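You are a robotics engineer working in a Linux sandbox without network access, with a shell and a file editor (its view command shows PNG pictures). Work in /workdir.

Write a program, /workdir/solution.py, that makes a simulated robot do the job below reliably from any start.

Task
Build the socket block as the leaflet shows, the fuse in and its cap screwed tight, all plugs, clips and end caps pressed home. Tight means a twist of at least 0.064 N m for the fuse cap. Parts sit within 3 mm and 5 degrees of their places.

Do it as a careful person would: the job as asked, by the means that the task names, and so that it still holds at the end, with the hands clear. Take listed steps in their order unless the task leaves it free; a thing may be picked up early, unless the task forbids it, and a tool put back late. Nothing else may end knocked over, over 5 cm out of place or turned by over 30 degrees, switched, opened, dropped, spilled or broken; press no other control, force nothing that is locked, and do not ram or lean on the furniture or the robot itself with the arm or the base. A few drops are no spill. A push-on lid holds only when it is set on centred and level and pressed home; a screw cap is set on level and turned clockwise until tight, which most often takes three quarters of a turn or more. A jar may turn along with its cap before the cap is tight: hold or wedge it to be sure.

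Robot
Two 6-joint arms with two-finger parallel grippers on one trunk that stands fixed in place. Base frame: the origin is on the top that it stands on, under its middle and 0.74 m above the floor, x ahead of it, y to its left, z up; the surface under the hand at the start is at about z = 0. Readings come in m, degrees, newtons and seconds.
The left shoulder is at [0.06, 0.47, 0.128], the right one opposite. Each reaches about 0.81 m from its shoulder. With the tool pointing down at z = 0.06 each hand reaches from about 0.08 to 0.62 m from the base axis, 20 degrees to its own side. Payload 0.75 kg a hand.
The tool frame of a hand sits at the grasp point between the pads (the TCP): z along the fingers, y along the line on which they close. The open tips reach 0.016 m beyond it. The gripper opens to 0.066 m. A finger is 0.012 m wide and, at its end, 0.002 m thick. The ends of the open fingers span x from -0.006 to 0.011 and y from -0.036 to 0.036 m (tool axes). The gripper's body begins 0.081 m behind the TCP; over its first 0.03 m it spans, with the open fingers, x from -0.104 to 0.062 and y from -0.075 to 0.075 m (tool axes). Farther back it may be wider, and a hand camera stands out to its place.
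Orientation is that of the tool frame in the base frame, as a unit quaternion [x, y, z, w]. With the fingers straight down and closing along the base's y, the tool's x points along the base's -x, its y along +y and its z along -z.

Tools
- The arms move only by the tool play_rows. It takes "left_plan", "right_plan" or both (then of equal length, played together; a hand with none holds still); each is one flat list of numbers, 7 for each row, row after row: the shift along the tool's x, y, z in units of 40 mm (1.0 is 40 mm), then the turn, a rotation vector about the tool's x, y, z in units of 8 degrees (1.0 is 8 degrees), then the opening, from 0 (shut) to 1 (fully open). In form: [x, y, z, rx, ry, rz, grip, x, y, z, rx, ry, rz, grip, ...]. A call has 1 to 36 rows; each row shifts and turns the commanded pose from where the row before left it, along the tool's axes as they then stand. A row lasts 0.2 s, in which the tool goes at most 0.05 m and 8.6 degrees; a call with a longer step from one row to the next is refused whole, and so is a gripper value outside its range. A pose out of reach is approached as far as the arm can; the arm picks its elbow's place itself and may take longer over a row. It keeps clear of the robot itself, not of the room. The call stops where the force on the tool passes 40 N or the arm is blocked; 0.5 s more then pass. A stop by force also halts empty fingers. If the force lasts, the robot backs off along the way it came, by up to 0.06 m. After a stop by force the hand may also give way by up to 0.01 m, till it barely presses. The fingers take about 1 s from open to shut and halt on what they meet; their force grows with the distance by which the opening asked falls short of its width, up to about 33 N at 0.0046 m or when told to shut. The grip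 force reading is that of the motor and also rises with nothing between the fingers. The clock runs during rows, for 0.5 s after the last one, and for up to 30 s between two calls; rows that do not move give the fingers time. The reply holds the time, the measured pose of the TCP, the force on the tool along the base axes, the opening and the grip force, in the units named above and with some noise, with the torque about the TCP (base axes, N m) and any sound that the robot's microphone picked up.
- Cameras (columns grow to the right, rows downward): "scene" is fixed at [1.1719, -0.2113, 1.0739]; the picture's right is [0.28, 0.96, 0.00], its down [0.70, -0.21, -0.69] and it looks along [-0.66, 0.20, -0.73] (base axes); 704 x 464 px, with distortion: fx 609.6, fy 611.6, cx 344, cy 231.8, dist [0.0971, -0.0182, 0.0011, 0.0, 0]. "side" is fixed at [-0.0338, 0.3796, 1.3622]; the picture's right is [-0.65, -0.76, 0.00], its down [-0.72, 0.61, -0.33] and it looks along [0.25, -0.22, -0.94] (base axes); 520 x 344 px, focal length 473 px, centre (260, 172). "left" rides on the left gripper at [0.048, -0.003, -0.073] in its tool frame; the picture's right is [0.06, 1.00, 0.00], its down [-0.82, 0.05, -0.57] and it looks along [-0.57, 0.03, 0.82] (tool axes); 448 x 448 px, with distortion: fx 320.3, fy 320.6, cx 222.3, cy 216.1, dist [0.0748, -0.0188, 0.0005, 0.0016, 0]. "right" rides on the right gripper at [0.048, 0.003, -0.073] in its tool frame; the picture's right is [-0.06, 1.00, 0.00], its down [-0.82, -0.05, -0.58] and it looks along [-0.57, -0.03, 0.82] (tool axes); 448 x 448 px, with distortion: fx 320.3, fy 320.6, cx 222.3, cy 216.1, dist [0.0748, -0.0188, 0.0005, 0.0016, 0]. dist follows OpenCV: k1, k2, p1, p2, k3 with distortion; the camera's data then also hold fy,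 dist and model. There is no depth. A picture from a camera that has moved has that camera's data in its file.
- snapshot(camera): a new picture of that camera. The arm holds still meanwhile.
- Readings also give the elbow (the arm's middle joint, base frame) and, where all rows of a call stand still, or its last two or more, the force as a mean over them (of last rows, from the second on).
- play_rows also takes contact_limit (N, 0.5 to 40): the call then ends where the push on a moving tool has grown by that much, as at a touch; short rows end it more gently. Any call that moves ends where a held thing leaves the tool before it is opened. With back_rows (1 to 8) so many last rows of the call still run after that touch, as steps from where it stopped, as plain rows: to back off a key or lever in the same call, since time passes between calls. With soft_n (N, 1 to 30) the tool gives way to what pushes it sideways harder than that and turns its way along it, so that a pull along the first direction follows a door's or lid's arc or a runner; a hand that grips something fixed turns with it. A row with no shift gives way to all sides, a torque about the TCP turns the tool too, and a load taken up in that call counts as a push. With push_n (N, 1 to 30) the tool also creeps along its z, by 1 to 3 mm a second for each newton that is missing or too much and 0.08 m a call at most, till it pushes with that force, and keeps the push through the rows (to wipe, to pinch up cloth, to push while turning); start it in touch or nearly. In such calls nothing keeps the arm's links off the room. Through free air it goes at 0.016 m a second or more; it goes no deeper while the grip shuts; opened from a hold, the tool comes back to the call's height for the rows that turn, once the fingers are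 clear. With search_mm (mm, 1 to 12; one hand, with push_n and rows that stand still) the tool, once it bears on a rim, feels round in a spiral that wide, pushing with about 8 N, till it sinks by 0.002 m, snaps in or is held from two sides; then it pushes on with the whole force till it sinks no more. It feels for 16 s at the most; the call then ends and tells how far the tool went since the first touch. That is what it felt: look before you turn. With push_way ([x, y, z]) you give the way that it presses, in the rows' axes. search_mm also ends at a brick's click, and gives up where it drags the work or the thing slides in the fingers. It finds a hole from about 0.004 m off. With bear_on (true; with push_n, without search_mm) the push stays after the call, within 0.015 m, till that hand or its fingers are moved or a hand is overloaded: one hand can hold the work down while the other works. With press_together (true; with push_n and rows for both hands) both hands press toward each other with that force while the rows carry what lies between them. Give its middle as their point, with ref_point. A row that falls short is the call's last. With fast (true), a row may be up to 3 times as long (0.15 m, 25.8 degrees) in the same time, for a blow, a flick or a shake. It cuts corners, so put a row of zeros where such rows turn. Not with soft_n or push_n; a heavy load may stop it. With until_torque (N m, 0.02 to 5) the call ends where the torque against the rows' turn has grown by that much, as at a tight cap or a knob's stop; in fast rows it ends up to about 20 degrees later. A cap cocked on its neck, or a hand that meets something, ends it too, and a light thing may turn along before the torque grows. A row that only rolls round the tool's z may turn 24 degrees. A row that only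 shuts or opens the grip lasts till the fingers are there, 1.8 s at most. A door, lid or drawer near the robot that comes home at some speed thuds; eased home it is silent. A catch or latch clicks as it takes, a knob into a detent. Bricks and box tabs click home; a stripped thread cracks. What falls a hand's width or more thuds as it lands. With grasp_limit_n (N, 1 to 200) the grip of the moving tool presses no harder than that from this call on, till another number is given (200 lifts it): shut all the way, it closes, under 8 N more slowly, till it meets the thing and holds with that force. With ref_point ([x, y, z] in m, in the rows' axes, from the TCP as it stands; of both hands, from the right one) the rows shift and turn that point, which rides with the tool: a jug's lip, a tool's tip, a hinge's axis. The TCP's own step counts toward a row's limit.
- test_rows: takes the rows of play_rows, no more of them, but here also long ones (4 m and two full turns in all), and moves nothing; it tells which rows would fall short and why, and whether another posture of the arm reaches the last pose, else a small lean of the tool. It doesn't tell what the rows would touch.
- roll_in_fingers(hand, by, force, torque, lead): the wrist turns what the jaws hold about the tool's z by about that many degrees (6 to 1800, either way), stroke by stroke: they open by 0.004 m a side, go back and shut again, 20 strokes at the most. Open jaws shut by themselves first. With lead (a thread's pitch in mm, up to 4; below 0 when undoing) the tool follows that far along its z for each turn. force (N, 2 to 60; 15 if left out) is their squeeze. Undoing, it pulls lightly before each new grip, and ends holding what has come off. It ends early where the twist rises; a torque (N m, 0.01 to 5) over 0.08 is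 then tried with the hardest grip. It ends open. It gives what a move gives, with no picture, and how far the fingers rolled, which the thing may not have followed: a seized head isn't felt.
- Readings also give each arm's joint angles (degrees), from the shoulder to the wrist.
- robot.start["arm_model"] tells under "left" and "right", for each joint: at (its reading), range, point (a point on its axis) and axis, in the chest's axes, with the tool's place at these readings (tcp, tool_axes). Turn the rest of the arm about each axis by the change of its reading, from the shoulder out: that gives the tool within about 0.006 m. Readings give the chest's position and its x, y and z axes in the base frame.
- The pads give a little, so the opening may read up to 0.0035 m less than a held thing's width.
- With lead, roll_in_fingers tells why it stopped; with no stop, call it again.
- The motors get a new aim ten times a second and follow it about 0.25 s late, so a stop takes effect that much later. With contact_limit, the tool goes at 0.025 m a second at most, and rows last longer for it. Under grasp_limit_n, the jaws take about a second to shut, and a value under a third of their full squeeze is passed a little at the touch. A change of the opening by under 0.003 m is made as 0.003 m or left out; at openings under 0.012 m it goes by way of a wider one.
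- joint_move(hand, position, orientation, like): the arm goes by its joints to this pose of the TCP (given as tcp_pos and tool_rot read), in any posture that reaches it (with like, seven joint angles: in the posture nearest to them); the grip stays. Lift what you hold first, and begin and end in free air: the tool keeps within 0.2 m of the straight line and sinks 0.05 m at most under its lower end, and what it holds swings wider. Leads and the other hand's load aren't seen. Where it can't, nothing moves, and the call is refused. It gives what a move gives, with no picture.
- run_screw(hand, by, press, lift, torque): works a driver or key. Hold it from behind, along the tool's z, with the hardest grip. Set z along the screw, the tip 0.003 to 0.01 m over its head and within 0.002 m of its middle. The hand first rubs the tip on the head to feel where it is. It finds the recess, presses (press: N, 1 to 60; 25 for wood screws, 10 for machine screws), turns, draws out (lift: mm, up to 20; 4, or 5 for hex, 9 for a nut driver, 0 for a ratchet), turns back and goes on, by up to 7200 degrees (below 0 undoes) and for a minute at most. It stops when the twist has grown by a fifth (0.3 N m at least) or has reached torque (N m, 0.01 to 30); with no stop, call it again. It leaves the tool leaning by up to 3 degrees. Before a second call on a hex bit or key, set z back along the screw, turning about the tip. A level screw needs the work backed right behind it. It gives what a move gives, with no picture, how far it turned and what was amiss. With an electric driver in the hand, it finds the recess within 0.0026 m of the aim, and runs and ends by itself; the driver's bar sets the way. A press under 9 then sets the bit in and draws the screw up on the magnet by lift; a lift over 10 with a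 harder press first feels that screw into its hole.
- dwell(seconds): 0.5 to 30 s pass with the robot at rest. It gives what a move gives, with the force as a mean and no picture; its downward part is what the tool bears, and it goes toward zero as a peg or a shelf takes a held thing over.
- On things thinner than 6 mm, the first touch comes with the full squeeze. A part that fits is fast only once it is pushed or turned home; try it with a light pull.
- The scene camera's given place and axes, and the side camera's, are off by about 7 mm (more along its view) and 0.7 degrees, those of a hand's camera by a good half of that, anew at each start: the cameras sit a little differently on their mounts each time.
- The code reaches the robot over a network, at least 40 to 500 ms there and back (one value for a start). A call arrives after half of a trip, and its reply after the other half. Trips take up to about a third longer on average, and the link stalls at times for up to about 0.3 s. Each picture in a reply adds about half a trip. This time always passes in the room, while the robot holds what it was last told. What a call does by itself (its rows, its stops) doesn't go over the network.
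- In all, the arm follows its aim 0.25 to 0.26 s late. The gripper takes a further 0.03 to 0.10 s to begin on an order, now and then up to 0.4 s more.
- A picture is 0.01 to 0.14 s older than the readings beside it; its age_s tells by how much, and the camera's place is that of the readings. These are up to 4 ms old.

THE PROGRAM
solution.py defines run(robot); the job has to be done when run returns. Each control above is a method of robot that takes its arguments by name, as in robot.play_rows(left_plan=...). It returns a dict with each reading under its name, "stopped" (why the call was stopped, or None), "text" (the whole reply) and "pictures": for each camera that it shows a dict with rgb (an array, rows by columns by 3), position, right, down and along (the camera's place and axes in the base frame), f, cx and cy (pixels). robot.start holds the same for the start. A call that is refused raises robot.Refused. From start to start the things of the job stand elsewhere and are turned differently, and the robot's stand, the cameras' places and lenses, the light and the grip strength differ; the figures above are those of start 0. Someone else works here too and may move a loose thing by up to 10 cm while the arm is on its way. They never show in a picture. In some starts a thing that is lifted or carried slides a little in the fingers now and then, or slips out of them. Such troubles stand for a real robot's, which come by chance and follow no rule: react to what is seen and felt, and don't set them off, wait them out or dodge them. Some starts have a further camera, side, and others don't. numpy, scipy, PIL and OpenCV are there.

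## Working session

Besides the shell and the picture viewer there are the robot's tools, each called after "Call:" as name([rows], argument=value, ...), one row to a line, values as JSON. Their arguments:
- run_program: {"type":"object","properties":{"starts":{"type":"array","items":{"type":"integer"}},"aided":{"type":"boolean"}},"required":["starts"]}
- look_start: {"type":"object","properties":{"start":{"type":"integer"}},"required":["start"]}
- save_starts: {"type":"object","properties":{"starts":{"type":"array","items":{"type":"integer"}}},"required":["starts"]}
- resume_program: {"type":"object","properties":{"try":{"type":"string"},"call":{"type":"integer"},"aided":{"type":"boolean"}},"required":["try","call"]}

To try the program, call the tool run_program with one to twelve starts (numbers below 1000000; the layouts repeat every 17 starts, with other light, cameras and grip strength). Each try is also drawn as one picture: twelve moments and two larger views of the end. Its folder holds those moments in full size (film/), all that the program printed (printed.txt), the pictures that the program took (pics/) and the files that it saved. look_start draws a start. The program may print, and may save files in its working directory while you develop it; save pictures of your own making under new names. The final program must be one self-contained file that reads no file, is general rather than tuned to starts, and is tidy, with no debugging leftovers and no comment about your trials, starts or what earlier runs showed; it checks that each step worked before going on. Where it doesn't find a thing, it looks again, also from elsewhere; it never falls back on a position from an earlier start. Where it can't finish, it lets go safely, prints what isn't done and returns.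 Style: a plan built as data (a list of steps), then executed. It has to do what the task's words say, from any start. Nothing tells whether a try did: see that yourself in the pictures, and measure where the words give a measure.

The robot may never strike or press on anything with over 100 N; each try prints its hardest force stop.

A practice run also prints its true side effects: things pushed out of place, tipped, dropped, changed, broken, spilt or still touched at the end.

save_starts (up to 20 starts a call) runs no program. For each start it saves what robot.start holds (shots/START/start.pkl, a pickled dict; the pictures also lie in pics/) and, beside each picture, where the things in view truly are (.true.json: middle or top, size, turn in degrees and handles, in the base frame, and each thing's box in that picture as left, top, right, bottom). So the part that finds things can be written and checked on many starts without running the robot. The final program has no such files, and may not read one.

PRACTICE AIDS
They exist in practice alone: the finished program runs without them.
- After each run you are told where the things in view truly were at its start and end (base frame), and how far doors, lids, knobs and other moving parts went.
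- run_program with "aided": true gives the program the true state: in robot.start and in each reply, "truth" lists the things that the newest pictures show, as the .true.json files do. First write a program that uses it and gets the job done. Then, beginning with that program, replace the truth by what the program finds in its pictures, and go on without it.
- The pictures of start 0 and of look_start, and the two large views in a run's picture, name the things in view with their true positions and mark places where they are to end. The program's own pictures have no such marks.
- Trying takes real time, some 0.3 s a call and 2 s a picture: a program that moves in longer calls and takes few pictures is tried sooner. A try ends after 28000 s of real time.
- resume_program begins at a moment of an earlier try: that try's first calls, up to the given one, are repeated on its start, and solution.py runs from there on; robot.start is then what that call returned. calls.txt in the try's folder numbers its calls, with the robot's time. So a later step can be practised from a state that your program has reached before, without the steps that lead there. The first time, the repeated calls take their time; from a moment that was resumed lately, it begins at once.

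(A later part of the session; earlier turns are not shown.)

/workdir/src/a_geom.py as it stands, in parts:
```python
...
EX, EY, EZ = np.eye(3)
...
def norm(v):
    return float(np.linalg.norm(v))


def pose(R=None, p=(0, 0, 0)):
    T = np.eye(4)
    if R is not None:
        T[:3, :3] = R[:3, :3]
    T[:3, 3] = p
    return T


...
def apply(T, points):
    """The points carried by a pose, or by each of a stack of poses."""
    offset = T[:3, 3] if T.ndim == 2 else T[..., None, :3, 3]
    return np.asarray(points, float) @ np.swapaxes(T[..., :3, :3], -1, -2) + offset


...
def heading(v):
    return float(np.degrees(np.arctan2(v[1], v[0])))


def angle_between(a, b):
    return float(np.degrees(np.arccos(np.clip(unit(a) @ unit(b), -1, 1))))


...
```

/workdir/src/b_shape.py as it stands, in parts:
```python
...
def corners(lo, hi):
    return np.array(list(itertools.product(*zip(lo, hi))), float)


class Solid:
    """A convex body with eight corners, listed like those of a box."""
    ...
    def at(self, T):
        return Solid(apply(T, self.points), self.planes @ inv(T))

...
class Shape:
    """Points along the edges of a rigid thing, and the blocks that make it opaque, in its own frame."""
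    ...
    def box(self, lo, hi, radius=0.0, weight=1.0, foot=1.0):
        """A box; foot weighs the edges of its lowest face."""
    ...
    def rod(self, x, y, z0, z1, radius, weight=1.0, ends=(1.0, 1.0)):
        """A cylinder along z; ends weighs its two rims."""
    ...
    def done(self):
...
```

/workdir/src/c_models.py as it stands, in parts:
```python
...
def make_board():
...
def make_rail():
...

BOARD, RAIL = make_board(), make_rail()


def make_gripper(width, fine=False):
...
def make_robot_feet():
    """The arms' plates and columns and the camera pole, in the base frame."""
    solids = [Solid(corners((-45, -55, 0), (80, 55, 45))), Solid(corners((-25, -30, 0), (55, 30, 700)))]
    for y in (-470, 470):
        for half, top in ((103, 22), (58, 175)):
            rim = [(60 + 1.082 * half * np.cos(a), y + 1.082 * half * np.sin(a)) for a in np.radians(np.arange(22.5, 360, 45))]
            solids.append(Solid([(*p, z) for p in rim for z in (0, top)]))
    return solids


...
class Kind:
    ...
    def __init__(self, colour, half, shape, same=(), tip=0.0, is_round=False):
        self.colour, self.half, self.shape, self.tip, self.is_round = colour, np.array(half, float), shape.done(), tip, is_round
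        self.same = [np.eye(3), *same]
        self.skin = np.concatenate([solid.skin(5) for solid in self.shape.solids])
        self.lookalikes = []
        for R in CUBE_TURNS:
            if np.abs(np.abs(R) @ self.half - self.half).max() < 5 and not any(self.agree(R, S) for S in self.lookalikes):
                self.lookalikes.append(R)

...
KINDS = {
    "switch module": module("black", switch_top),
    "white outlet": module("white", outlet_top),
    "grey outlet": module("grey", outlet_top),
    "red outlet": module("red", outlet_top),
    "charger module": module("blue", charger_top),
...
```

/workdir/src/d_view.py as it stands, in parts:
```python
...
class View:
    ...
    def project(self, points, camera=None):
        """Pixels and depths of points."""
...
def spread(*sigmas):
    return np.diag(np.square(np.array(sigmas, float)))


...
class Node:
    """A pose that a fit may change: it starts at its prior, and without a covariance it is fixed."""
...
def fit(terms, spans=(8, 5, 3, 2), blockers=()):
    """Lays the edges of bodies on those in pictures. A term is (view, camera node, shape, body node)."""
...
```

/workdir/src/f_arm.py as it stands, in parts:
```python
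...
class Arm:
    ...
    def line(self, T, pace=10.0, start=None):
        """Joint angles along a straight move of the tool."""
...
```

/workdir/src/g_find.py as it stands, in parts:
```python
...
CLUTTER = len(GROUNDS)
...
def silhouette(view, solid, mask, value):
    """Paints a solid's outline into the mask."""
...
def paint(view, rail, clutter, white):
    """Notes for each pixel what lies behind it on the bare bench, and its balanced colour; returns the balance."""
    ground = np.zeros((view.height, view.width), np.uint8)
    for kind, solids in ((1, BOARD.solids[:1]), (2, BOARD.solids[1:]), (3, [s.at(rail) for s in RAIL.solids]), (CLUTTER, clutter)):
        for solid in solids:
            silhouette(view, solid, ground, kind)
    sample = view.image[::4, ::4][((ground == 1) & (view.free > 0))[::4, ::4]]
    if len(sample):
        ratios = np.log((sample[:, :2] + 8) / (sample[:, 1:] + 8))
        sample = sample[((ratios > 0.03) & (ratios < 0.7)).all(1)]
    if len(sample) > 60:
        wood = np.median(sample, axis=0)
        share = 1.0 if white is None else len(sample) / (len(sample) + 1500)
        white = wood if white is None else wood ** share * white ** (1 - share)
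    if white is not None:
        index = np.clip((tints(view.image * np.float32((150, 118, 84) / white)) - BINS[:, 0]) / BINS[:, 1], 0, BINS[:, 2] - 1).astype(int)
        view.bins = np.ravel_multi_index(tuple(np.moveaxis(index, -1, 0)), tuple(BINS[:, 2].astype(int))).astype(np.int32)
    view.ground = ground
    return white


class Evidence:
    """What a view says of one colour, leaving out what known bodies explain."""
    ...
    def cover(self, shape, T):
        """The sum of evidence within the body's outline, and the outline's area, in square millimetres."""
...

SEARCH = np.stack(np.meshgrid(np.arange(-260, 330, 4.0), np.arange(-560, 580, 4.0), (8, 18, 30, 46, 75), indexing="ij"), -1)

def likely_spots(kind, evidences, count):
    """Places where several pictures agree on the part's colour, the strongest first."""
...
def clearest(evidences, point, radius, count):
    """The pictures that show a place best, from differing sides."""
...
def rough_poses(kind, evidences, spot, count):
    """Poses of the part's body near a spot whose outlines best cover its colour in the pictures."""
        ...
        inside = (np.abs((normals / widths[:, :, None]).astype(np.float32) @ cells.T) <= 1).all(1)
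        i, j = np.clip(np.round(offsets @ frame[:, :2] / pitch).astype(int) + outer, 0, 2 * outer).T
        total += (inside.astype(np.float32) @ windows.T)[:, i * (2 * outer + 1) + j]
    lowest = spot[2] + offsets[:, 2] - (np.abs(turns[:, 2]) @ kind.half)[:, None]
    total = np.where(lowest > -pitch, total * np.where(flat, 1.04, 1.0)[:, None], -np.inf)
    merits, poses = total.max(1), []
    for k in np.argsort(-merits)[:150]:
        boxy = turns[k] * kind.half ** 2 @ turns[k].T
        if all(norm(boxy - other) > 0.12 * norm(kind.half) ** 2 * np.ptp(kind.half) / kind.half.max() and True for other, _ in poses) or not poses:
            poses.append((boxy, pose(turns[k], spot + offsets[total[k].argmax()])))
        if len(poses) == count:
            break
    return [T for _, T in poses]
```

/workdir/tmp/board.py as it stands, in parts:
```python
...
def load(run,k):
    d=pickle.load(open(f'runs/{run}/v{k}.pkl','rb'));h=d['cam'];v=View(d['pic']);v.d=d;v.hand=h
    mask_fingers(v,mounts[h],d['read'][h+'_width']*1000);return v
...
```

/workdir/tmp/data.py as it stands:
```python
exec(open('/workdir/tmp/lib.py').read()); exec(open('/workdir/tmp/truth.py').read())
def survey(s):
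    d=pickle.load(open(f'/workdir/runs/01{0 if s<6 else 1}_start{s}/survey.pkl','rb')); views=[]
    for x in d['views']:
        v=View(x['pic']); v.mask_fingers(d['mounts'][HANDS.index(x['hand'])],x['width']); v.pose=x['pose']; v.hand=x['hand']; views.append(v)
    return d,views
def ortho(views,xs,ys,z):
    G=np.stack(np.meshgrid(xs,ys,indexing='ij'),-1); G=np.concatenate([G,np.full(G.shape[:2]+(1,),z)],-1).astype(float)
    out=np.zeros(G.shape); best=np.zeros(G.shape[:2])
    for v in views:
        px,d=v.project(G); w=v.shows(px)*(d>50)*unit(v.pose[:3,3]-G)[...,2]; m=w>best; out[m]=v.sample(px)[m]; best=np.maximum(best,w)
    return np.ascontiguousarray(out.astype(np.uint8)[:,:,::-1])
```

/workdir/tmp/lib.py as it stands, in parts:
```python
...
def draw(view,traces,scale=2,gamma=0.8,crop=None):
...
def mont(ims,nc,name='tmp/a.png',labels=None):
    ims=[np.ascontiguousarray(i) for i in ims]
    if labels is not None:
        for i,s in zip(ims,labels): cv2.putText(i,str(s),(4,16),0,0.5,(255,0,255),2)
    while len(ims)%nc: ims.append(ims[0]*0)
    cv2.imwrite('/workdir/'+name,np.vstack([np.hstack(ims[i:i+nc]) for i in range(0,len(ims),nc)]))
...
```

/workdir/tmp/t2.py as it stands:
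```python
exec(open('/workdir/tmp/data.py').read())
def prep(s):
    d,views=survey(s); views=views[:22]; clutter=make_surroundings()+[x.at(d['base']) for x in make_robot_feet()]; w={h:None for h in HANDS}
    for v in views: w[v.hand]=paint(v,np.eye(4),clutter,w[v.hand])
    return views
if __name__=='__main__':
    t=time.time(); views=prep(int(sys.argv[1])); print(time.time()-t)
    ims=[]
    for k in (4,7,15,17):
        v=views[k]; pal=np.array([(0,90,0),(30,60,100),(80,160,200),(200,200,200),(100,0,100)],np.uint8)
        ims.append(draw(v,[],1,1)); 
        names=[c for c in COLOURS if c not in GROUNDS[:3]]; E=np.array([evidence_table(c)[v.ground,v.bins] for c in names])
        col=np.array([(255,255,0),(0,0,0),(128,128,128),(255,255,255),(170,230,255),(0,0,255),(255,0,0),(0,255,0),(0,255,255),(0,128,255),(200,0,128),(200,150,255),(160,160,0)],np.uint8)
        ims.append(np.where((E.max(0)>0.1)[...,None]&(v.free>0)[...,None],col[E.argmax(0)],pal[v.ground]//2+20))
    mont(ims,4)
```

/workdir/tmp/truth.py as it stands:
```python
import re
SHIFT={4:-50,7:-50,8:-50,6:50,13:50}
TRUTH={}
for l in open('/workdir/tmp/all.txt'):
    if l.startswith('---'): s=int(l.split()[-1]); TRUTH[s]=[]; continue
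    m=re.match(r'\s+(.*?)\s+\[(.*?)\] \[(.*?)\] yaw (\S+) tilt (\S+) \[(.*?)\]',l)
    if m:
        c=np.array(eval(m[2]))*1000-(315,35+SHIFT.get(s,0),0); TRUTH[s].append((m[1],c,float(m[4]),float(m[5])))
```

View /workdir/start0/pics/000_scene.png

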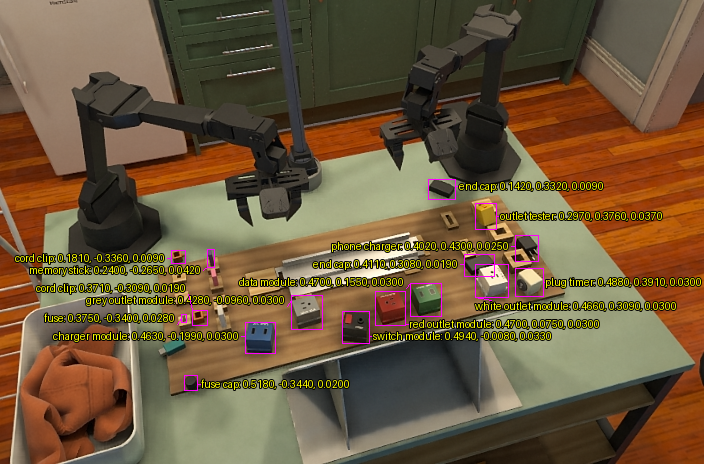

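```bash
cd /workdir; cat > tmp/t3.py <<'E'
exec(open('/workdir/tmp/data.py').read())
ims=[]
for s in map(int,sys.argv[1:]):
    d,views=survey(s)
    ims.append(ortho(views[:22],np.arange(280,-220,-0.8),np.arange(540,-540,-0.8),15))
mont(ims,1)
E
python3 tmp/t3.py 0 4; sed -n 1,24p tmp/all.txt
```

```text
--- start 0
  charger module         [0.463, -0.199, 0.03] [0.05, 0.05, 0.04] yaw -109.0 tilt 0 [0.01, 0.05] 
  cord clip              [0.181, -0.336, 0.009] [0.018, 0.022, 0.027] yaw 78.0 tilt 90 [0.0, 0.018] 
  cord clip              [0.371, -0.309, 0.019] [0.018, 0.022, 0.027] yaw 72.0 tilt 90 [0.01, 0.028] 
  data module            [0.47, 0.155, 0.03] [0.05, 0.05, 0.04] yaw -90.0 tilt 0 [0.01, 0.05] 
  end cap                [0.142, 0.332, 0.009] [0.018, 0.058, 0.039] yaw 130.0 tilt 90 [0.0, 0.018] 
  end cap                [0.411, 0.308, 0.019] [0.018, 0.058, 0.039] yaw 10.0 tilt 90 [0.01, 0.028] 
  fuse                   [0.375, -0.34, 0.028] [0.006, 0.006, 0.032] yaw -90.0 tilt 0 [0.012, 0.044] 
  fuse cap               [0.518, -0.344, 0.02] [0.021, 0.021, 0.019] yaw 7.0 tilt 0 [0.01, 0.029] 
  grey outlet module     [0.428, -0.096, 0.03] [0.05, 0.05, 0.04] yaw 93.0 tilt 0 [0.01, 0.05] 
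  memory stick           [0.24, -0.265, 0.042] [0.018, 0.009, 0.049] yaw 0.0 tilt 0 [0.017, 0.066] 
  outlet tester          [0.297, 0.376, 0.037] [0.036, 0.032, 0.062] yaw 179.0 tilt 33 [-0.001, 0.075] 
  phone charger          [0.402, 0.43, 0.025] [0.032, 0.03, 0.058] yaw -86.0 tilt 90 [0.01, 0.04] 
  plug timer             [0.488, 0.391, 0.03] [0.042, 0.04, 0.058] yaw 14.0 tilt 90 [0.01, 0.05] 
  red outlet module      [0.47, 0.075, 0.03] [0.05, 0.05, 0.04] yaw -90.0 tilt 0 [0.01, 0.05] 
  switch module          [0.494, -0.008, 0.033] [0.05, 0.05, 0.045] yaw 65.0 tilt 0 [0.01, 0.055] 
  white outlet module    [0.466, 0.309, 0.03] [0.05, 0.05, 0.04] yaw -180.0 tilt 0 [0.01, 0.05] 
--- start 1
  charger module         [0.408, -0.218, 0.03] [0.05, 0.05, 0.04] yaw 12.0 tilt 0 [0.01, 0.05] 
  cord clip              [0.177, -0.383, 0.009] [0.018, 0.022, 0.027] yaw 128.0 tilt 90 [0.0, 0.018] 
  cord clip              [0.372, -0.311, 0.019] [0.018, 0.022, 0.027] yaw -59.0 tilt 90 [0.01, 0.028] 
  data module            [0.443, 0.157, 0.03] [0.05, 0.05, 0.04] yaw -116.0 tilt 0 [0.01, 0.05] 
  end cap                [0.174, 0.323, 0.013] [0.018, 0.058, 0.039] yaw 154.0 tilt 71 [-0.002, 0.027] 
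  end cap                [0.364, 0.248, 0.019] [0.018, 0.058, 0.039] yaw -111.0 tilt 90 [0.01, 0.028] 
```

View /workdir/tmp/a.png

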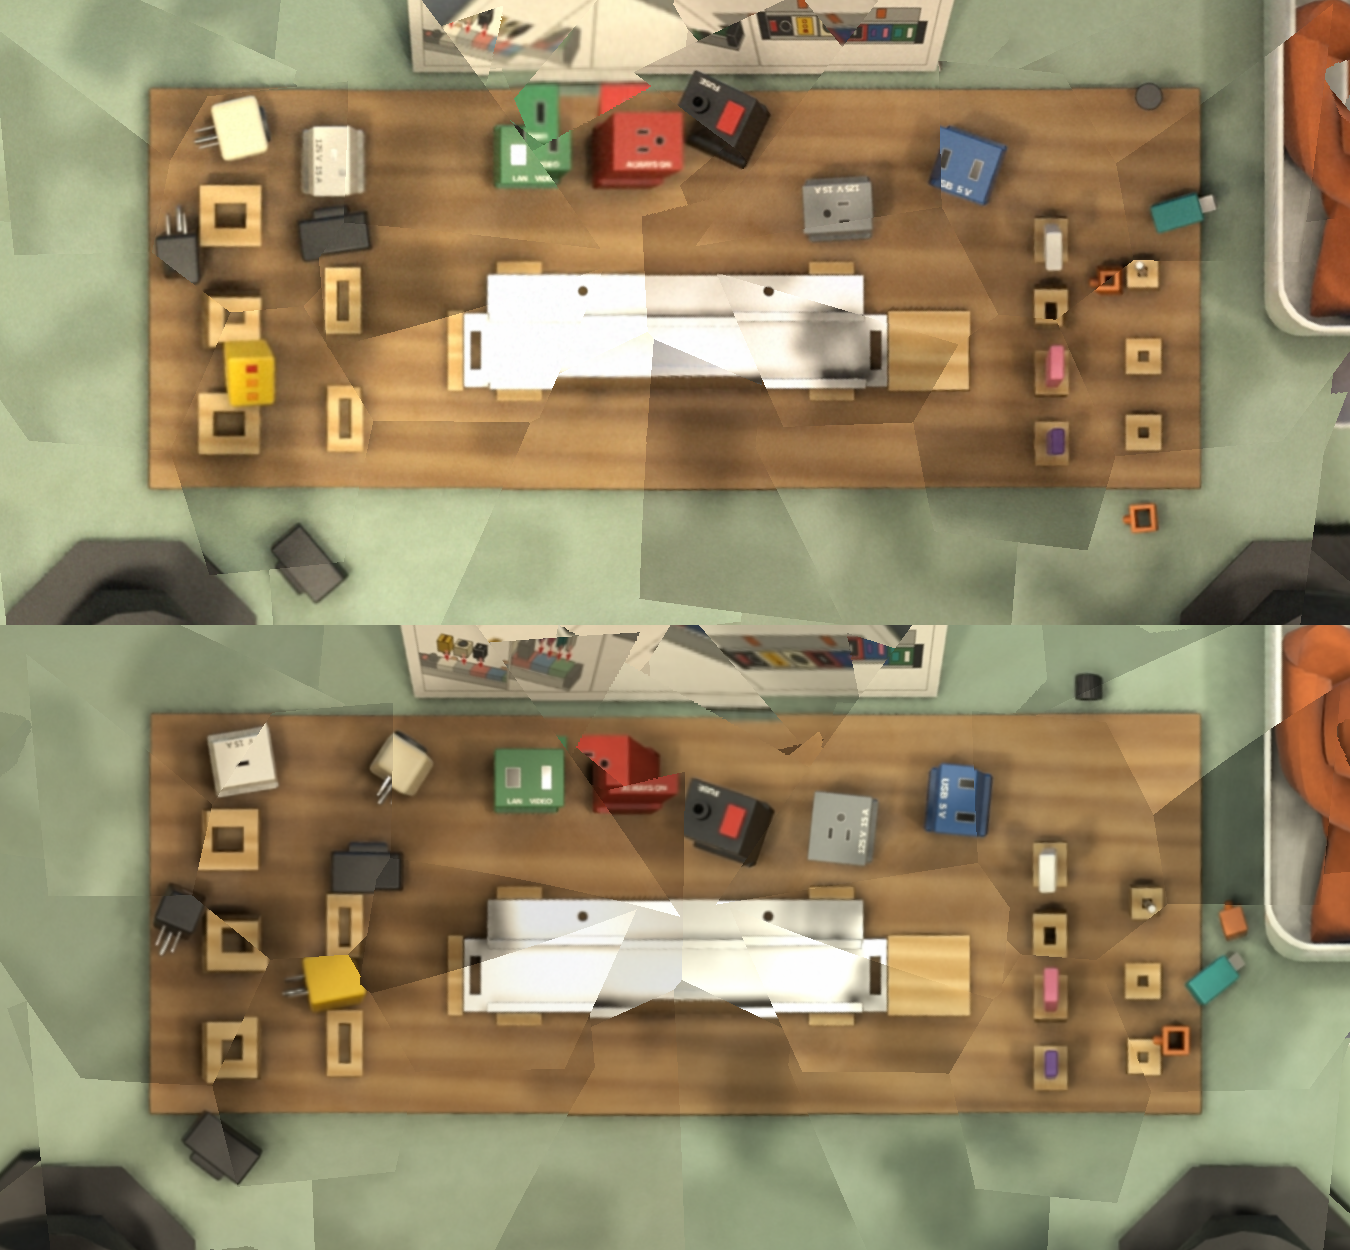

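```bash
cd /workdir; python3 - <<'E'
s=open('src/g_find.py').read()
s=s.replace(''' * np.ptp(kind.half) / kind.half.max() and True for other, _ in poses) or not poses:''',''' * max(np.ptp(kind.half) / kind.half.max(), 0.1) for other, _ in poses):''')
s+='''

LOOSE = spread(5, 5, 5, 10, 10, 10)


class Sighting:
    """A pose of a part, fitted to pictures and rated by them."""

    def __init__(self, kind, T, evidences, blockers, spans=(3, 2), cov=LOOSE):
        self.kind, self.node = kind, Node(T, cov)
        self.traces = fit([(e.view, Node(e.view.pose), kind.shape, self.node) for e in evidences], spans, blockers)
        self.T = self.node.T
        covers = np.array([e.cover(kind.shape, self.T) for e in evidences])
        self.fill = covers[:, 0].sum() / max(covers[:, 1].sum(), 1)
        self.edges = self.node.share
        self.merit = self.node.support - 0.4 * self.node.expected + 0.04 * covers[:, 0].sum()


def outlined(kind, T, evidences, blockers):
    """The pose at which the part's body best follows the border of its colour."""
    node = Node(T, LOOSE)
    fit([(e.outline, Node(e.view.pose), kind.hull, node) for e in evidences], (6, 4, 3), blockers)
    return node


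def identify(kind, T, evidences, blockers):
    """Sightings of each way round that the part may lie in this place, the likeliest first."""
    turns = [R for R in kind.lookalikes]
    tries = [Sighting(kind, T @ pose(R), evidences, blockers, (4, 3) if np.abs(np.abs(R) @ kind.half - kind.half).max() > 1 else (3,))
             for R in turns]
    return sorted(tries, key=lambda s: -s.merit)


def examine(kind, evidences, spot, blockers):
    """The best sighting of a part near a spot."""
    chosen = clearest(evidences, spot, norm(kind.half), 5)
    if len(chosen) < 2:
        return None
    nodes = [outlined(kind, T, chosen, blockers) for T in rough_poses(kind, chosen, spot, 4)]
    best = max(nodes, key=lambda n: sum(e.cover(kind.hull, n.T)[0] for e in chosen) * (0.5 + n.share))
    found = identify(kind, best.T, chosen, blockers)
    best = Sighting(kind, found[0].T, chosen, blockers)
    best.found, best.chosen = found, chosen
    return best
'''
open('src/g_find.py','w').write(s)
s=open('src/c_models.py').read()
s=s.replace('''        self.lookalikes = []
''','''        self.hull = (Shape().rod(0, 0, -half[2], half[2], half[0]) if is_round else Shape().box(-self.half, self.half, 1.5)).done()
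        self.lookalikes = []
''')
open('src/c_models.py','w').write(s)
E
cat > tmp/t4.py <<'E'
exec(open('/workdir/tmp/t2.py').read().split('if __name__')[0])
ORDER=['red outlet','charger module','data module','outlet tester','switch module','white outlet','grey outlet','plug timer','end cap','end cap','phone charger','teal stick','pink stick','purple stick','white stick','clip','clip','fuse cap']
TN={'red outlet':'red outlet module','white outlet':'white outlet module','grey outlet':'grey outlet module','clip':'cord clip','purple stick':'memory stick'}
def centre(kind,T):
    P=np.concatenate([s.points for s in kind.shape.solids]); return apply(T,(P.min(0)+P.max(0))/2)
def run(s,seeded=False):
    views=prep(s); known=[]; out=[]
    for name in ORDER:
        t=time.time(); kind=KINDS[name]; ev=[Evidence(v,kind.colour,known) for v in views]
        blockers=known+[(BOARD,np.eye(4))]
        spots=likely_spots(kind,ev,3)
        tr=[x for x in TRUTH[s] if x[0]==TN.get(name,name)]
        if seeded and tr: spots=[x[1] for x in tr if all(norm(x[1]-centre(o[1].kind,o[1].T))>12 for o in out)][:1] or spots
        c=[x for x in (examine(kind,ev,p,blockers) for p in spots) if x]
        if not c: print(s,name,'NONE'); continue
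        c.sort(key=lambda x:-(x.fill+2*x.edges)); b=c[0]
        known.append((kind.shape,b.T)); out.append((name,b))
        e=min(tr,key=lambda x:norm(x[1]-centre(kind,b.T))) if tr else None
        tilt=angle_between(b.T[:3,2],EZ)
        print(f'{s} {name:15s} {b.T[:3,3].round()} fill {b.fill:.2f} edg {b.edges:.2f} var {b.found[0].merit:.0f}/{b.found[1].merit:.0f} tilt {tilt:.0f} yaw {heading(b.T[:3,0]):.0f}', f'| err {norm(e[1]-centre(kind,b.T)):.1f} tilt {e[3]:.0f} yaw {e[2]:.0f}' if e else '', '| 2nd', ' '.join(f'{x.fill:.2f}/{x.edges:.2f}' for x in c[1:]), f'{time.time()-t:.1f}s',flush=True)
    return views,out
if __name__=='__main__':
    views,out=run(int(sys.argv[1]))
    ims=[]
    for name,b in out:
        for tr in b.traces[:2]: ims.append(draw(tr.view,[tr],2,0.8,(tr.view.project(b.T[:3,3])[0],48)))
    mont(ims,8)
E
time python3 tmp/t4.py 0
```

```text
0 red outlet      [154.  40.  32.] fill 0.48 edg 0.68 var 373/367 tilt 7 yaw -90 | err 2.3 tilt 0 yaw -90 | 2nd 0.31/0.54 0.40/0.48 2.5s
0 charger module  [ 148. -234.   30.] fill 0.80 edg 0.81 var 700/698 tilt 1 yaw -109 | err 0.1 tilt 0 yaw -109 | 2nd 0.80/0.81 1.8s
0 data module     [155. 120.  31.] fill 0.70 edg 0.77 var 568/550 tilt 2 yaw -90 | err 0.6 tilt 0 yaw -90 | 2nd 0.63/0.61 0.61/0.53 2.3s
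0 outlet tester   [-23. 339.  46.] fill 0.84 edg 0.92 var 406/406 tilt 32 yaw -1 | err 0.9 tilt 33 yaw 179 | 2nd 0.82/0.90 1.6s
0 switch module   [-239. -422.   23.] fill 0.36 edg 0.45 var 295/295 tilt 92 yaw -1 | err 562.6 tilt 0 yaw 65 | 2nd 0.18/0.48 0.10/0.34 2.8s
0 white outlet    [151. 274.  30.] fill 0.48 edg 0.84 var 555/517 tilt 1 yaw -179 | err 0.2 tilt 0 yaw -180 | 2nd 0.14/0.89 -0.24/0.28 2.5s
0 grey outlet     [ 113. -131.   30.] fill 0.45 edg 0.89 var 493/460 tilt 0 yaw 93 | err 0.4 tilt 0 yaw 93 | 2nd -0.04/0.45 0.06/0.37 2.5s
0 plug timer      [180. 348.  32.] fill 0.24 edg 0.61 var 186/182 tilt 87 yaw 9 | err 5.1 tilt 90 yaw 14 | 2nd  1.0s
0 end cap         [-171.  294.   10.] fill 0.45 edg 0.90 var 311/256 tilt 88 yaw 143 | err 0.7 tilt 90 yaw 130 | 2nd 0.47/0.74 0.29/0.50 0.8s
0 end cap         [ 93. 272.  26.] fill 0.47 edg 0.74 var 283/240 tilt 85 yaw -70 | err 6.7 tilt 90 yaw 10 | 2nd 0.37/0.47 0.29/0.50 0.8s
0 phone charger   [ 81. 395.  29.] fill 0.29 edg 0.67 var 122/121 tilt 24 yaw -176 | err 5.1 tilt 90 yaw -86 | 2nd 0.38/0.47 0.30/0.35 2.3s
0 teal stick      [ 112. -404.   21.] fill 0.69 edg 0.75 var 185/166 tilt 83 yaw -163  | 2nd  0.4s
0 pink stick      [ -20. -300.   43.] fill 0.60 edg 0.93 var 106/92 tilt 1 yaw -180  | 2nd  0.3s
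0 purple stick    [ -75. -300.   46.] fill 0.46 edg 0.98 var 86/75 tilt 0 yaw -179 | err 0.1 tilt 0 yaw 0 | 2nd  0.4s
0 white stick     [  90. -300.   50.] fill 0.28 edg 0.91 var 88/68 tilt 0 yaw 180  | 2nd 0.22/0.57 0.4s
0 clip            [ 92. 566.  67.] fill 0.87 edg 0.43 var 88/85 tilt 89 yaw 166 | err 915.4 tilt 90 yaw 72 | 2nd 0.66/0.47 0.77/0.41 1.0s
0 clip            [111. 573.  41.] fill 0.88 edg 0.54 var 68/68 tilt 15 yaw -5 | err 918.9 tilt 90 yaw 72 | 2nd 0.64/0.51 0.66/0.47 0.9s
0 fuse cap        [ 203. -379.   19.] fill 0.03 edg 0.91 var 51/51 tilt 1 yaw 157 | err 0.8 tilt 0 yaw 7 | 2nd 0.52/0.49 0.45/0.47 0.9s
real	0m26.227s
user	0m31.629s
sys	0m0.444s
```

```bash
cd /workdir; cat > tmp/t3.py <<'E'
exec(open('/workdir/tmp/data.py').read())
ims=[]
for s in map(int,sys.argv[1:]):
    d,views=survey(s)
    im=ortho(views[:22],np.arange(500,-500,-2.5),np.arange(800,-800,-2.5),0)
    for x in range(-400,500,100): cv2.line(im,(0,int((500-x)/2.5)),(10,int((500-x)/2.5)),(0,255,255),1); cv2.putText(im,str(x),(12,int((500-x)/2.5)+4),0,0.35,(0,255,255))
    for y in range(-700,800,100): cv2.line(im,(int((800-y)/2.5),0),(int((800-y)/2.5),10),(0,255,255),1); cv2.putText(im,str(y),(int((800-y)/2.5)-12,22),0,0.35,(0,255,255))
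    for so in make_robot_feet():
        P=apply(d['base'],so.points); P=P[P[:,2]<5]
        cv2.polylines(im,[cv2.convexHull(np.round(np.c_[(800-P[:,1])/2.5,(500-P[:,0])/2.5]).astype(np.int32))],True,(255,0,255),1)
    ims.append(im); print(s,d['base'][:3,3],heading(d['base'][:3,0]))
mont(ims,2)
E
python3 tmp/t3.py 0 4 6 9 12 15
```

```text
0 [-312.05  -58.84    0.  ] 0.08994476819155678
4 [-300.59   15.76    0.  ] 0.7028829750886562
6 [-305.15  -81.41    0.  ] 0.07535632795857565
9 [-306.37  -57.87    0.  ] 0.5780217169943757
12 [-321.15  -16.22    0.  ] -0.24852343588898745
15 [-294.75  -34.56    0.  ] -0.1272761515648448
```

View /workdir/tmp/a.png

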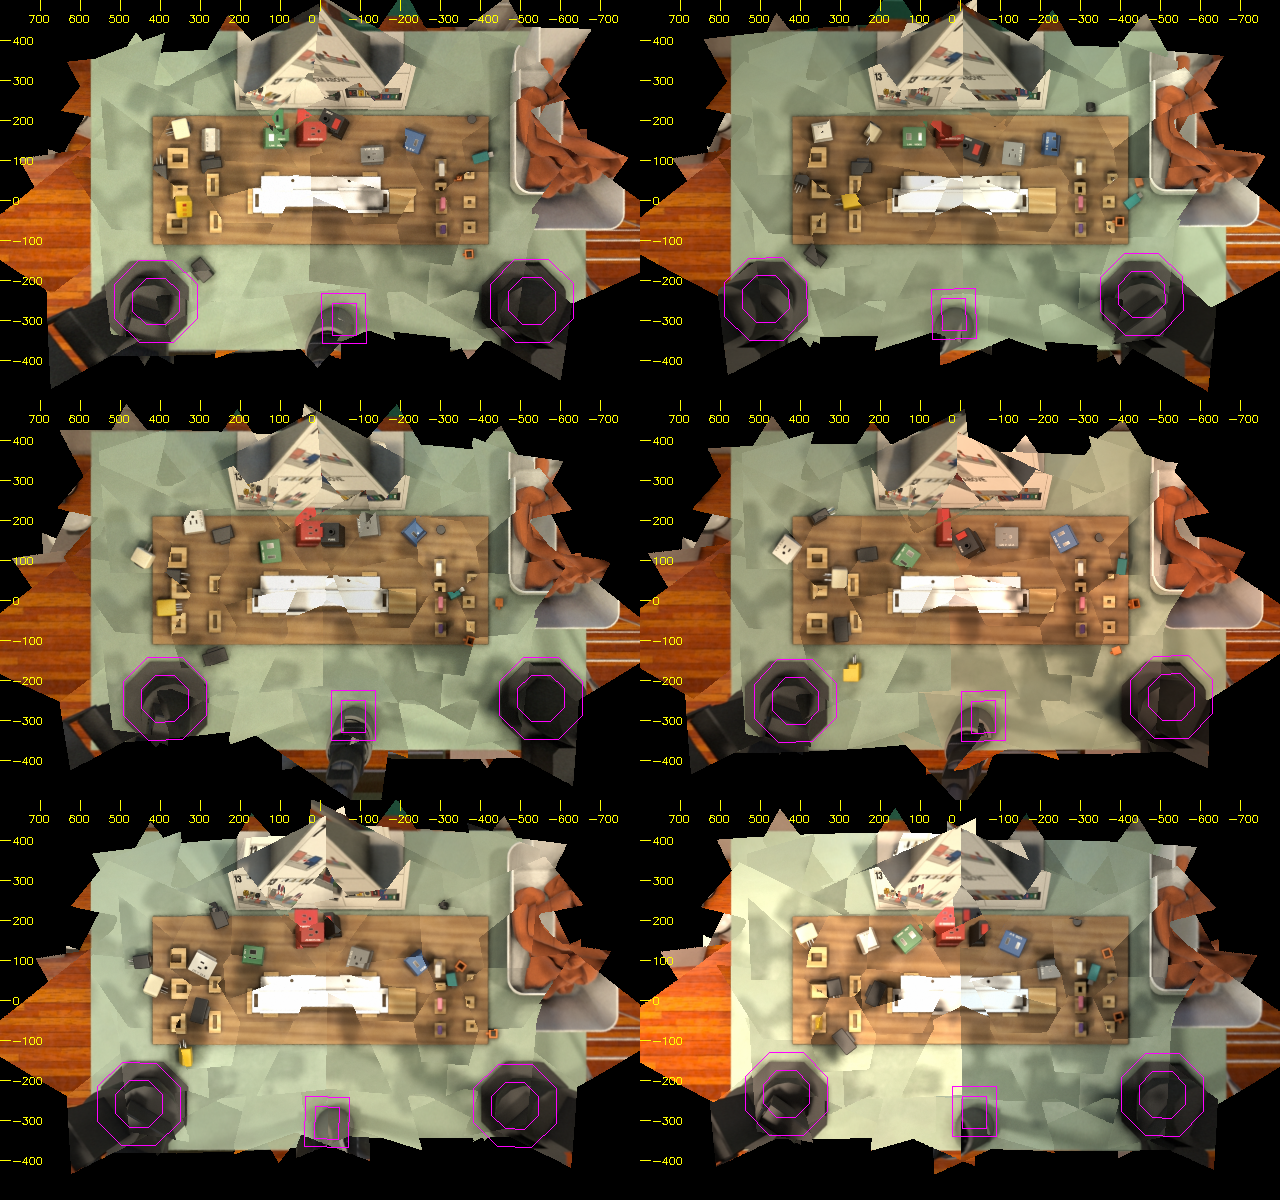

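```bash
cd /workdir; python3 - <<'E'
s=open('src/c_models.py').read()
s=s.replace('''        for half, top in ((103, 22), (58, 175)):
            rim = [(60 + 1.082 * half * np.cos(a), y + 1.082 * half * np.sin(a)) for a in np.radians(np.arange(22.5, 360, 45))]
''','''        for radius, top in ((121, 22), (70, 175)):
            rim = [(60 + radius * np.cos(a), y + radius * np.sin(a)) for a in np.radians(np.arange(30, 360, 60))]
''')
s=s.replace('''BOARD, RAIL = make_board(), make_rail()
''','''BOARD, RAIL = make_board(), make_rail()
TABLE = Solid(corners((-368, -658, -1), (420, 566, 0)))
''')
open('src/c_models.py','w').write(s)
s=open('src/g_find.py').read()
s=s.replace('''    ground = np.zeros((view.height, view.width), np.uint8)
    for kind, solids in ((1, BOARD''','''    ground = np.full((view.height, view.width), CLUTTER, np.uint8)
    for kind, solids in ((0, [TABLE]), (1, BOARD''')
s=s.replace("np.arange(-260, 330, 4.0), np.arange(-560, 580, 4.0)","np.arange(-280, 330, 4.0), np.arange(-540, 552, 4.0)")
open('src/g_find.py','w').write(s)
E
cat > tmp/t5.py <<'E'
exec(open('/workdir/tmp/t4.py').read().split('if __name__')[0])
res={}
for s in map(int,sys.argv[2:]):
    views,out=run(s,True); res[s]=[(n,b.T,b.fill,b.edges) for n,b in out]
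pickle.dump(res,open(sys.argv[1],'wb'))
E
export OMP_NUM_THREADS=1 OPENBLAS_NUM_THREADS=1
(python3 tmp/t5.py tmp/seedA.pkl 0 1 2 3 4 5 6 7 8 > tmp/seedA.txt &  python3 tmp/t5.py tmp/seedB.pkl 9 10 11 12 13 14 15 16 > tmp/seedB.txt; wait); cat tmp/seedA.txt tmp/seedB.txt | awk '{for(i=1;i<=NF;i++) if($i=="err" && $(i+1)>2) print}' | cut -c1-120 | head -90
```

```text
Traceback (most recent call last):
Traceback (most recent call last):
  File "/workdir/tmp/t5.py", line 1, in <module>
    exec(open('/workdir/tmp/t4.py').read().split('if __name__')[0])
    ~~~~^^^^^^^^^^^^^^^^^^^^^^^^^^^^^^^^^^^^^^^^^^^^^^^^^^^^^^^^^^^
  File "<string>", line 1
    exec(open('/workdir/tmp/t2.py').read().split('
                                                 ^
SyntaxError: unterminated string literal (detected at line 1)
  File "/workdir/tmp/t5.py", line 1, in <module>
    exec(open('/workdir/tmp/t4.py').read().split('if __name__')[0])
    ~~~~^^^^^^^^^^^^^^^^^^^^^^^^^^^^^^^^^^^^^^^^^^^^^^^^^^^^^^^^^^^
  File "<string>", line 1
    exec(open('/workdir/tmp/t2.py').read().split('
                                                 ^
SyntaxError: unterminated string literal (detected at line 1)
```

```bash
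cd /workdir; cat >> tmp/lib.py <<'E'
def use(n): exec(open(f'/workdir/tmp/{n}.py').read().split('\nif __name__')[0],globals())
E
sed -i '1s/.*/exec(open("\/workdir\/tmp\/data.py").read()); use("t2")/' tmp/t4.py
sed -i '1s/.*/exec(open("\/workdir\/tmp\/data.py").read()); use("t4")/' tmp/t5.py
export OMP_NUM_THREADS=1 OPENBLAS_NUM_THREADS=1
(python3 tmp/t5.py tmp/seedA.pkl 0 1 2 3 4 5 6 7 8 > tmp/seedA.txt &  python3 tmp/t5.py tmp/seedB.pkl 9 10 11 12 13 14 15 16 > tmp/seedB.txt; wait); cat tmp/seedA.txt tmp/seedB.txt | awk '{for(i=1;i<=NF;i++) if($i=="err" && $(i+1)>2) print}' | cut -c1-120 | awk '{print $2,$3}' | sort | uniq -c
```

```text
      2 clip [
     13 end cap
      2 fuse cap
      2 grey outlet
      5 phone charger
      4 plug timer
      3 red outlet
      8 switch module
      3 white outlet
```

```bash
cd /workdir; cat > tmp/t6.py <<'E'
exec(open("/workdir/tmp/data.py").read()); use("t4")
res={**pickle.load(open('tmp/seedA.pkl','rb')),**pickle.load(open('tmp/seedB.pkl','rb'))}
S={}
rng=np.random.default_rng(0)
for s,parts in res.items():
    views=prep(s)
    good=[]
    for n,T,f,e in parts:
        tr=[x for x in TRUTH[s] if x[0]==TN.get(n,n)]
        good.append((min(norm(x[1]-centre(KINDS[n],T)) for x in tr)<2.5 if tr else e>0.7))
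    for v in views:
        lab=np.full(v.ground.shape,255,np.uint8)
        order=sorted(range(len(parts)),key=lambda k:-norm(parts[k][1][:3,3]-v.pose[:3,3]))
        for k in order:
            kind=KINDS[parts[k][0]]
            for so in kind.shape.solids: silhouette(v,so.at(parts[k][1]),lab,254)
            silhouette(v,kind.shape.solids[0].at(parts[k][1]) if 'module' in parts[k][0] or 'outlet' in parts[k][0] else kind.hull.solids[0].at(parts[k][1]),lab,k if good[k] else 254)
        lab=np.where(lab==255,100+v.ground,lab).astype(np.uint8)
        pure=(cv2.erode(lab,np.ones((5,5)))==cv2.dilate(lab,np.ones((5,5))))&(v.free>0)
        for k in np.unique(lab[pure]):
            if k>=104: continue
            b=v.bins[pure&(lab==k)]
            if k>=100: b=b[rng.integers(0,len(b),min(len(b),400))]
            S.setdefault(GROUNDS[k-100] if k>=100 else parts[k][0],[]).append(np.c_[b,np.full(len(b),s)])
S={k:np.concatenate(v) for k,v in S.items()}; pickle.dump(S,open('tmp/pix.pkl','wb'))
E
python3 tmp/t6.py; cat > tmp/t7.py <<'E'
exec(open("/workdir/tmp/lib.py").read())
S=pickle.load(open('tmp/pix.pkl','rb')); shape=tuple(BINS[:,2].astype(int)); ims=[];labels=[]
for k,v in S.items():
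    idx=np.array(np.unravel_index(v[:,0],shape)).T; x=BINS[:,0]+BINS[:,1]*(idx+0.5)
    print(f'{k:15s}',len(x),np.median(x,0),(np.percentile(x,84,0)-np.percentile(x,16,0))/2,np.percentile(x[:,2],[3,97]))
    H=np.zeros(shape); np.add.at(H,tuple(idx.T),1)
    a=H.sum(2); a=(255*(a/a.max())**0.35).astype(np.uint8); a=cv2.resize(a,None,fx=2,fy=2,interpolation=0); a=cv2.cvtColor(a,cv2.COLOR_GRAY2BGR); a[100,:,1]|=90; a[:,120,1]|=90
    ims.append(a); labels.append(k)
mont(ims,7,labels=labels)
E
python3 tmp/t7.py
```

```text
white outlet    240936 [ 0.01 -0.05  5.39] [0.05 0.06 0.21] [4.69 5.67]
end cap         256505 [ 0.01 -0.02  4.27] [0.03 0.03 0.28] [3.57 4.69]
phone charger   98913 [ 0.01 -0.05  4.27] [0.05 0.06 0.35] [3.43 4.69]
table           149600 [-0.1  -0.11  5.11] [0.02 0.01 0.14] [4.69 5.25]
board           149600 [ 0.22 -0.32  4.83] [0.03 0.03 0.14] [4.41 4.97]
pine            149600 [ 0.17 -0.35  5.11] [0.04 0.06 0.35] [3.99 5.39]
data module     269146 [-0.34 -0.32  4.83] [0.12 0.14 0.42] [3.85 5.25]
outlet tester   178542 [ 0.17 -1.06  4.97] [0.03 0.27 0.35] [4.13 5.25]
metal           128348 [-0.02  0.01  5.39] [0.03 0.05 0.35] [4.41 5.67]
red outlet      151928 [ 0.88 -0.17  4.69] [0.15 0.14 0.35] [3.85 5.25]
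charger module  312679 [-0.26  0.34  4.83] [0.12 0.09 0.35] [3.85 5.25]
grey outlet     285452 [-0.02 -0.02  4.97] [0.03 0.03 0.35] [4.13 5.25]
teal stick      30455 [-0.61  0.01  4.83] [0.1  0.02 0.14] [4.27 5.11]
clip            83798 [ 0.52 -0.61  4.41] [0.12 0.24 0.56] [3.29 5.11]
pink stick      48069 [0.55 0.1  4.83] [0.07 0.06 0.35] [4.41 5.39]
purple stick    29847 [0.31 0.43 4.41] [0.05 0.1  0.35] [3.99 4.97]
white stick     59197 [ 0.04 -0.05  5.11] [0.05 0.06 0.35] [4.69 5.53]
plug timer      161275 [ 0.04 -0.14  5.39] [0.03 0.04 0.35] [4.27 5.53]
switch module   141606 [ 0.07 -0.05  4.27] [0.09 0.09 0.42] [3.43 4.97]
fuse cap        37329 [ 0.01 -0.02  4.27] [0.1  0.12 0.42] [3.29 4.69]
```

View /workdir/tmp/a.png

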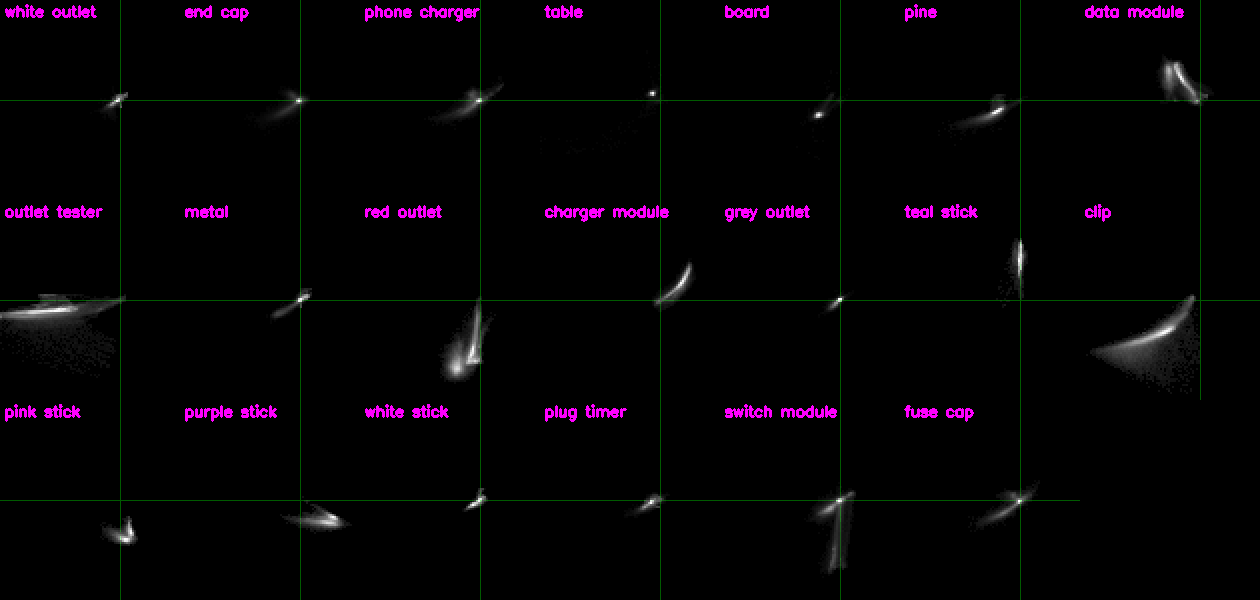

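```bash
cd /workdir; cat > tmp/t8.py <<'E'
exec(open("/workdir/tmp/lib.py").read())
from scipy.optimize import minimize
S=pickle.load(open('tmp/pix.pkl','rb')); shape=tuple(BINS[:,2].astype(int)); C={}
for k,v in S.items():
    c=KINDS[k].colour if k in KINDS else k
    C.setdefault(c,[]).append(v[:,0])
for c,v in C.items():
    b,n=np.unique(np.concatenate(v),return_counts=True); idx=np.array(np.unravel_index(b,shape)).T; x=BINS[:,0]+BINS[:,1]*(idx+0.5); w=n/n.sum()
    keep=n>=3; x,w=x[keep],w[keep]
    o=np.argsort(x[:,2]); cw=np.cumsum(w[o]); k0=[np.average(x[o][(cw>=a-0.12)&(cw<=a+0.12)],0,w[o][(cw>=a-0.12)&(cw<=a+0.12)]) for a in (0.12,0.5,0.88)]
    def nll(p):
        K=p[:9].reshape(3,3); sg=np.array([1,1,0])*(0.03+np.exp(p[9]))+np.array([0,0,1])*(0.1+np.exp(p[10]))
        M=np.r_[np.linspace(K[0],K[1],5)[:-1],np.linspace(K[1],K[2],5)]
        d2=(((x[:,None]-M)/sg)**2).sum(2); return -(w*np.log(((1+d2/8)**-5.5).mean(1)/sg.prod()+0.05)).sum()
    r=minimize(nll,np.r_[np.ravel(k0),-3.5,-2.5],method='L-BFGS-B'); p=r.x
    f=lambda k:f'({k[0]:.2f}, {k[1]:.2f}, {k[2]:.2f})'.replace('-0.00','0.00')
    print(f'    "{c}": ({f(p[:3])}, {f(p[3:6])}, {f(p[6:9])}, {0.03+np.exp(p[9]):.3f}, {0.1+np.exp(p[10]):.2f}),')
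E
python3 tmp/t8.py | tee tmp/colours.txt
```

```text
    "white": ((0.08, -0.12, 4.86), (-0.02, 0.00, 5.52), (0.01, -0.04, 5.49), 0.030, 0.10),
    "black": ((0.19, -0.24, 3.56), (0.00, 0.00, 4.17), (0.02, -0.02, 4.54), 0.030, 0.20),
    "table": ((-0.10, -0.11, 5.17), (-0.10, -0.11, 5.22), (-0.10, -0.12, 4.88), 0.030, 0.10),
    "board": ((0.23, -0.32, 4.84), (0.22, -0.32, 4.95), (0.24, -0.31, 4.60), 0.030, 0.10),
    "pine": ((0.27, -0.49, 4.12), (0.13, -0.28, 5.25), (0.19, -0.39, 5.08), 0.030, 0.11),
    "green": ((-0.38, -0.49, 3.94), (-0.48, -0.36, 4.74), (-0.13, -0.14, 5.14), 0.038, 0.11),
    "yellow": ((0.22, -1.58, 4.69), (0.17, -1.12, 4.96), (0.14, -0.75, 5.16), 0.033, 0.25),
    "metal": ((0.03, -0.05, 4.81), (-0.06, 0.09, 5.66), (0.00, 0.00, 5.40), 0.030, 0.10),
    "red": ((1.01, -0.38, 4.04), (0.89, -0.11, 4.80), (0.35, -0.05, 5.11), 0.050, 0.10),
    "blue": ((-0.16, 0.28, 3.99), (-0.42, 0.43, 4.77), (-0.09, 0.18, 5.05), 0.030, 0.17),
    "grey": ((0.07, -0.09, 4.14), (-0.01, 0.00, 5.10), (-0.01, 0.00, 5.07), 0.030, 0.10),
    "teal": ((-0.81, 0.01, 4.80), (-0.62, 0.00, 4.84), (-0.44, -0.01, 5.02), 0.030, 0.13),
    "orange": ((0.74, -1.17, 3.86), (0.54, -0.65, 4.49), (0.42, -0.43, 4.90), 0.042, 0.30),
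    "pink": ((0.56, 0.00, 4.53), (0.60, 0.13, 4.75), (0.42, 0.16, 5.30), 0.030, 0.10),
    "purple": ((0.31, 0.18, 4.27), (0.35, 0.52, 4.29), (0.24, 0.47, 4.90), 0.032, 0.14),
    "cream": ((0.11, -0.24, 4.71), (0.02, -0.10, 5.40), (0.04, -0.14, 5.42), 0.030, 0.20),
```

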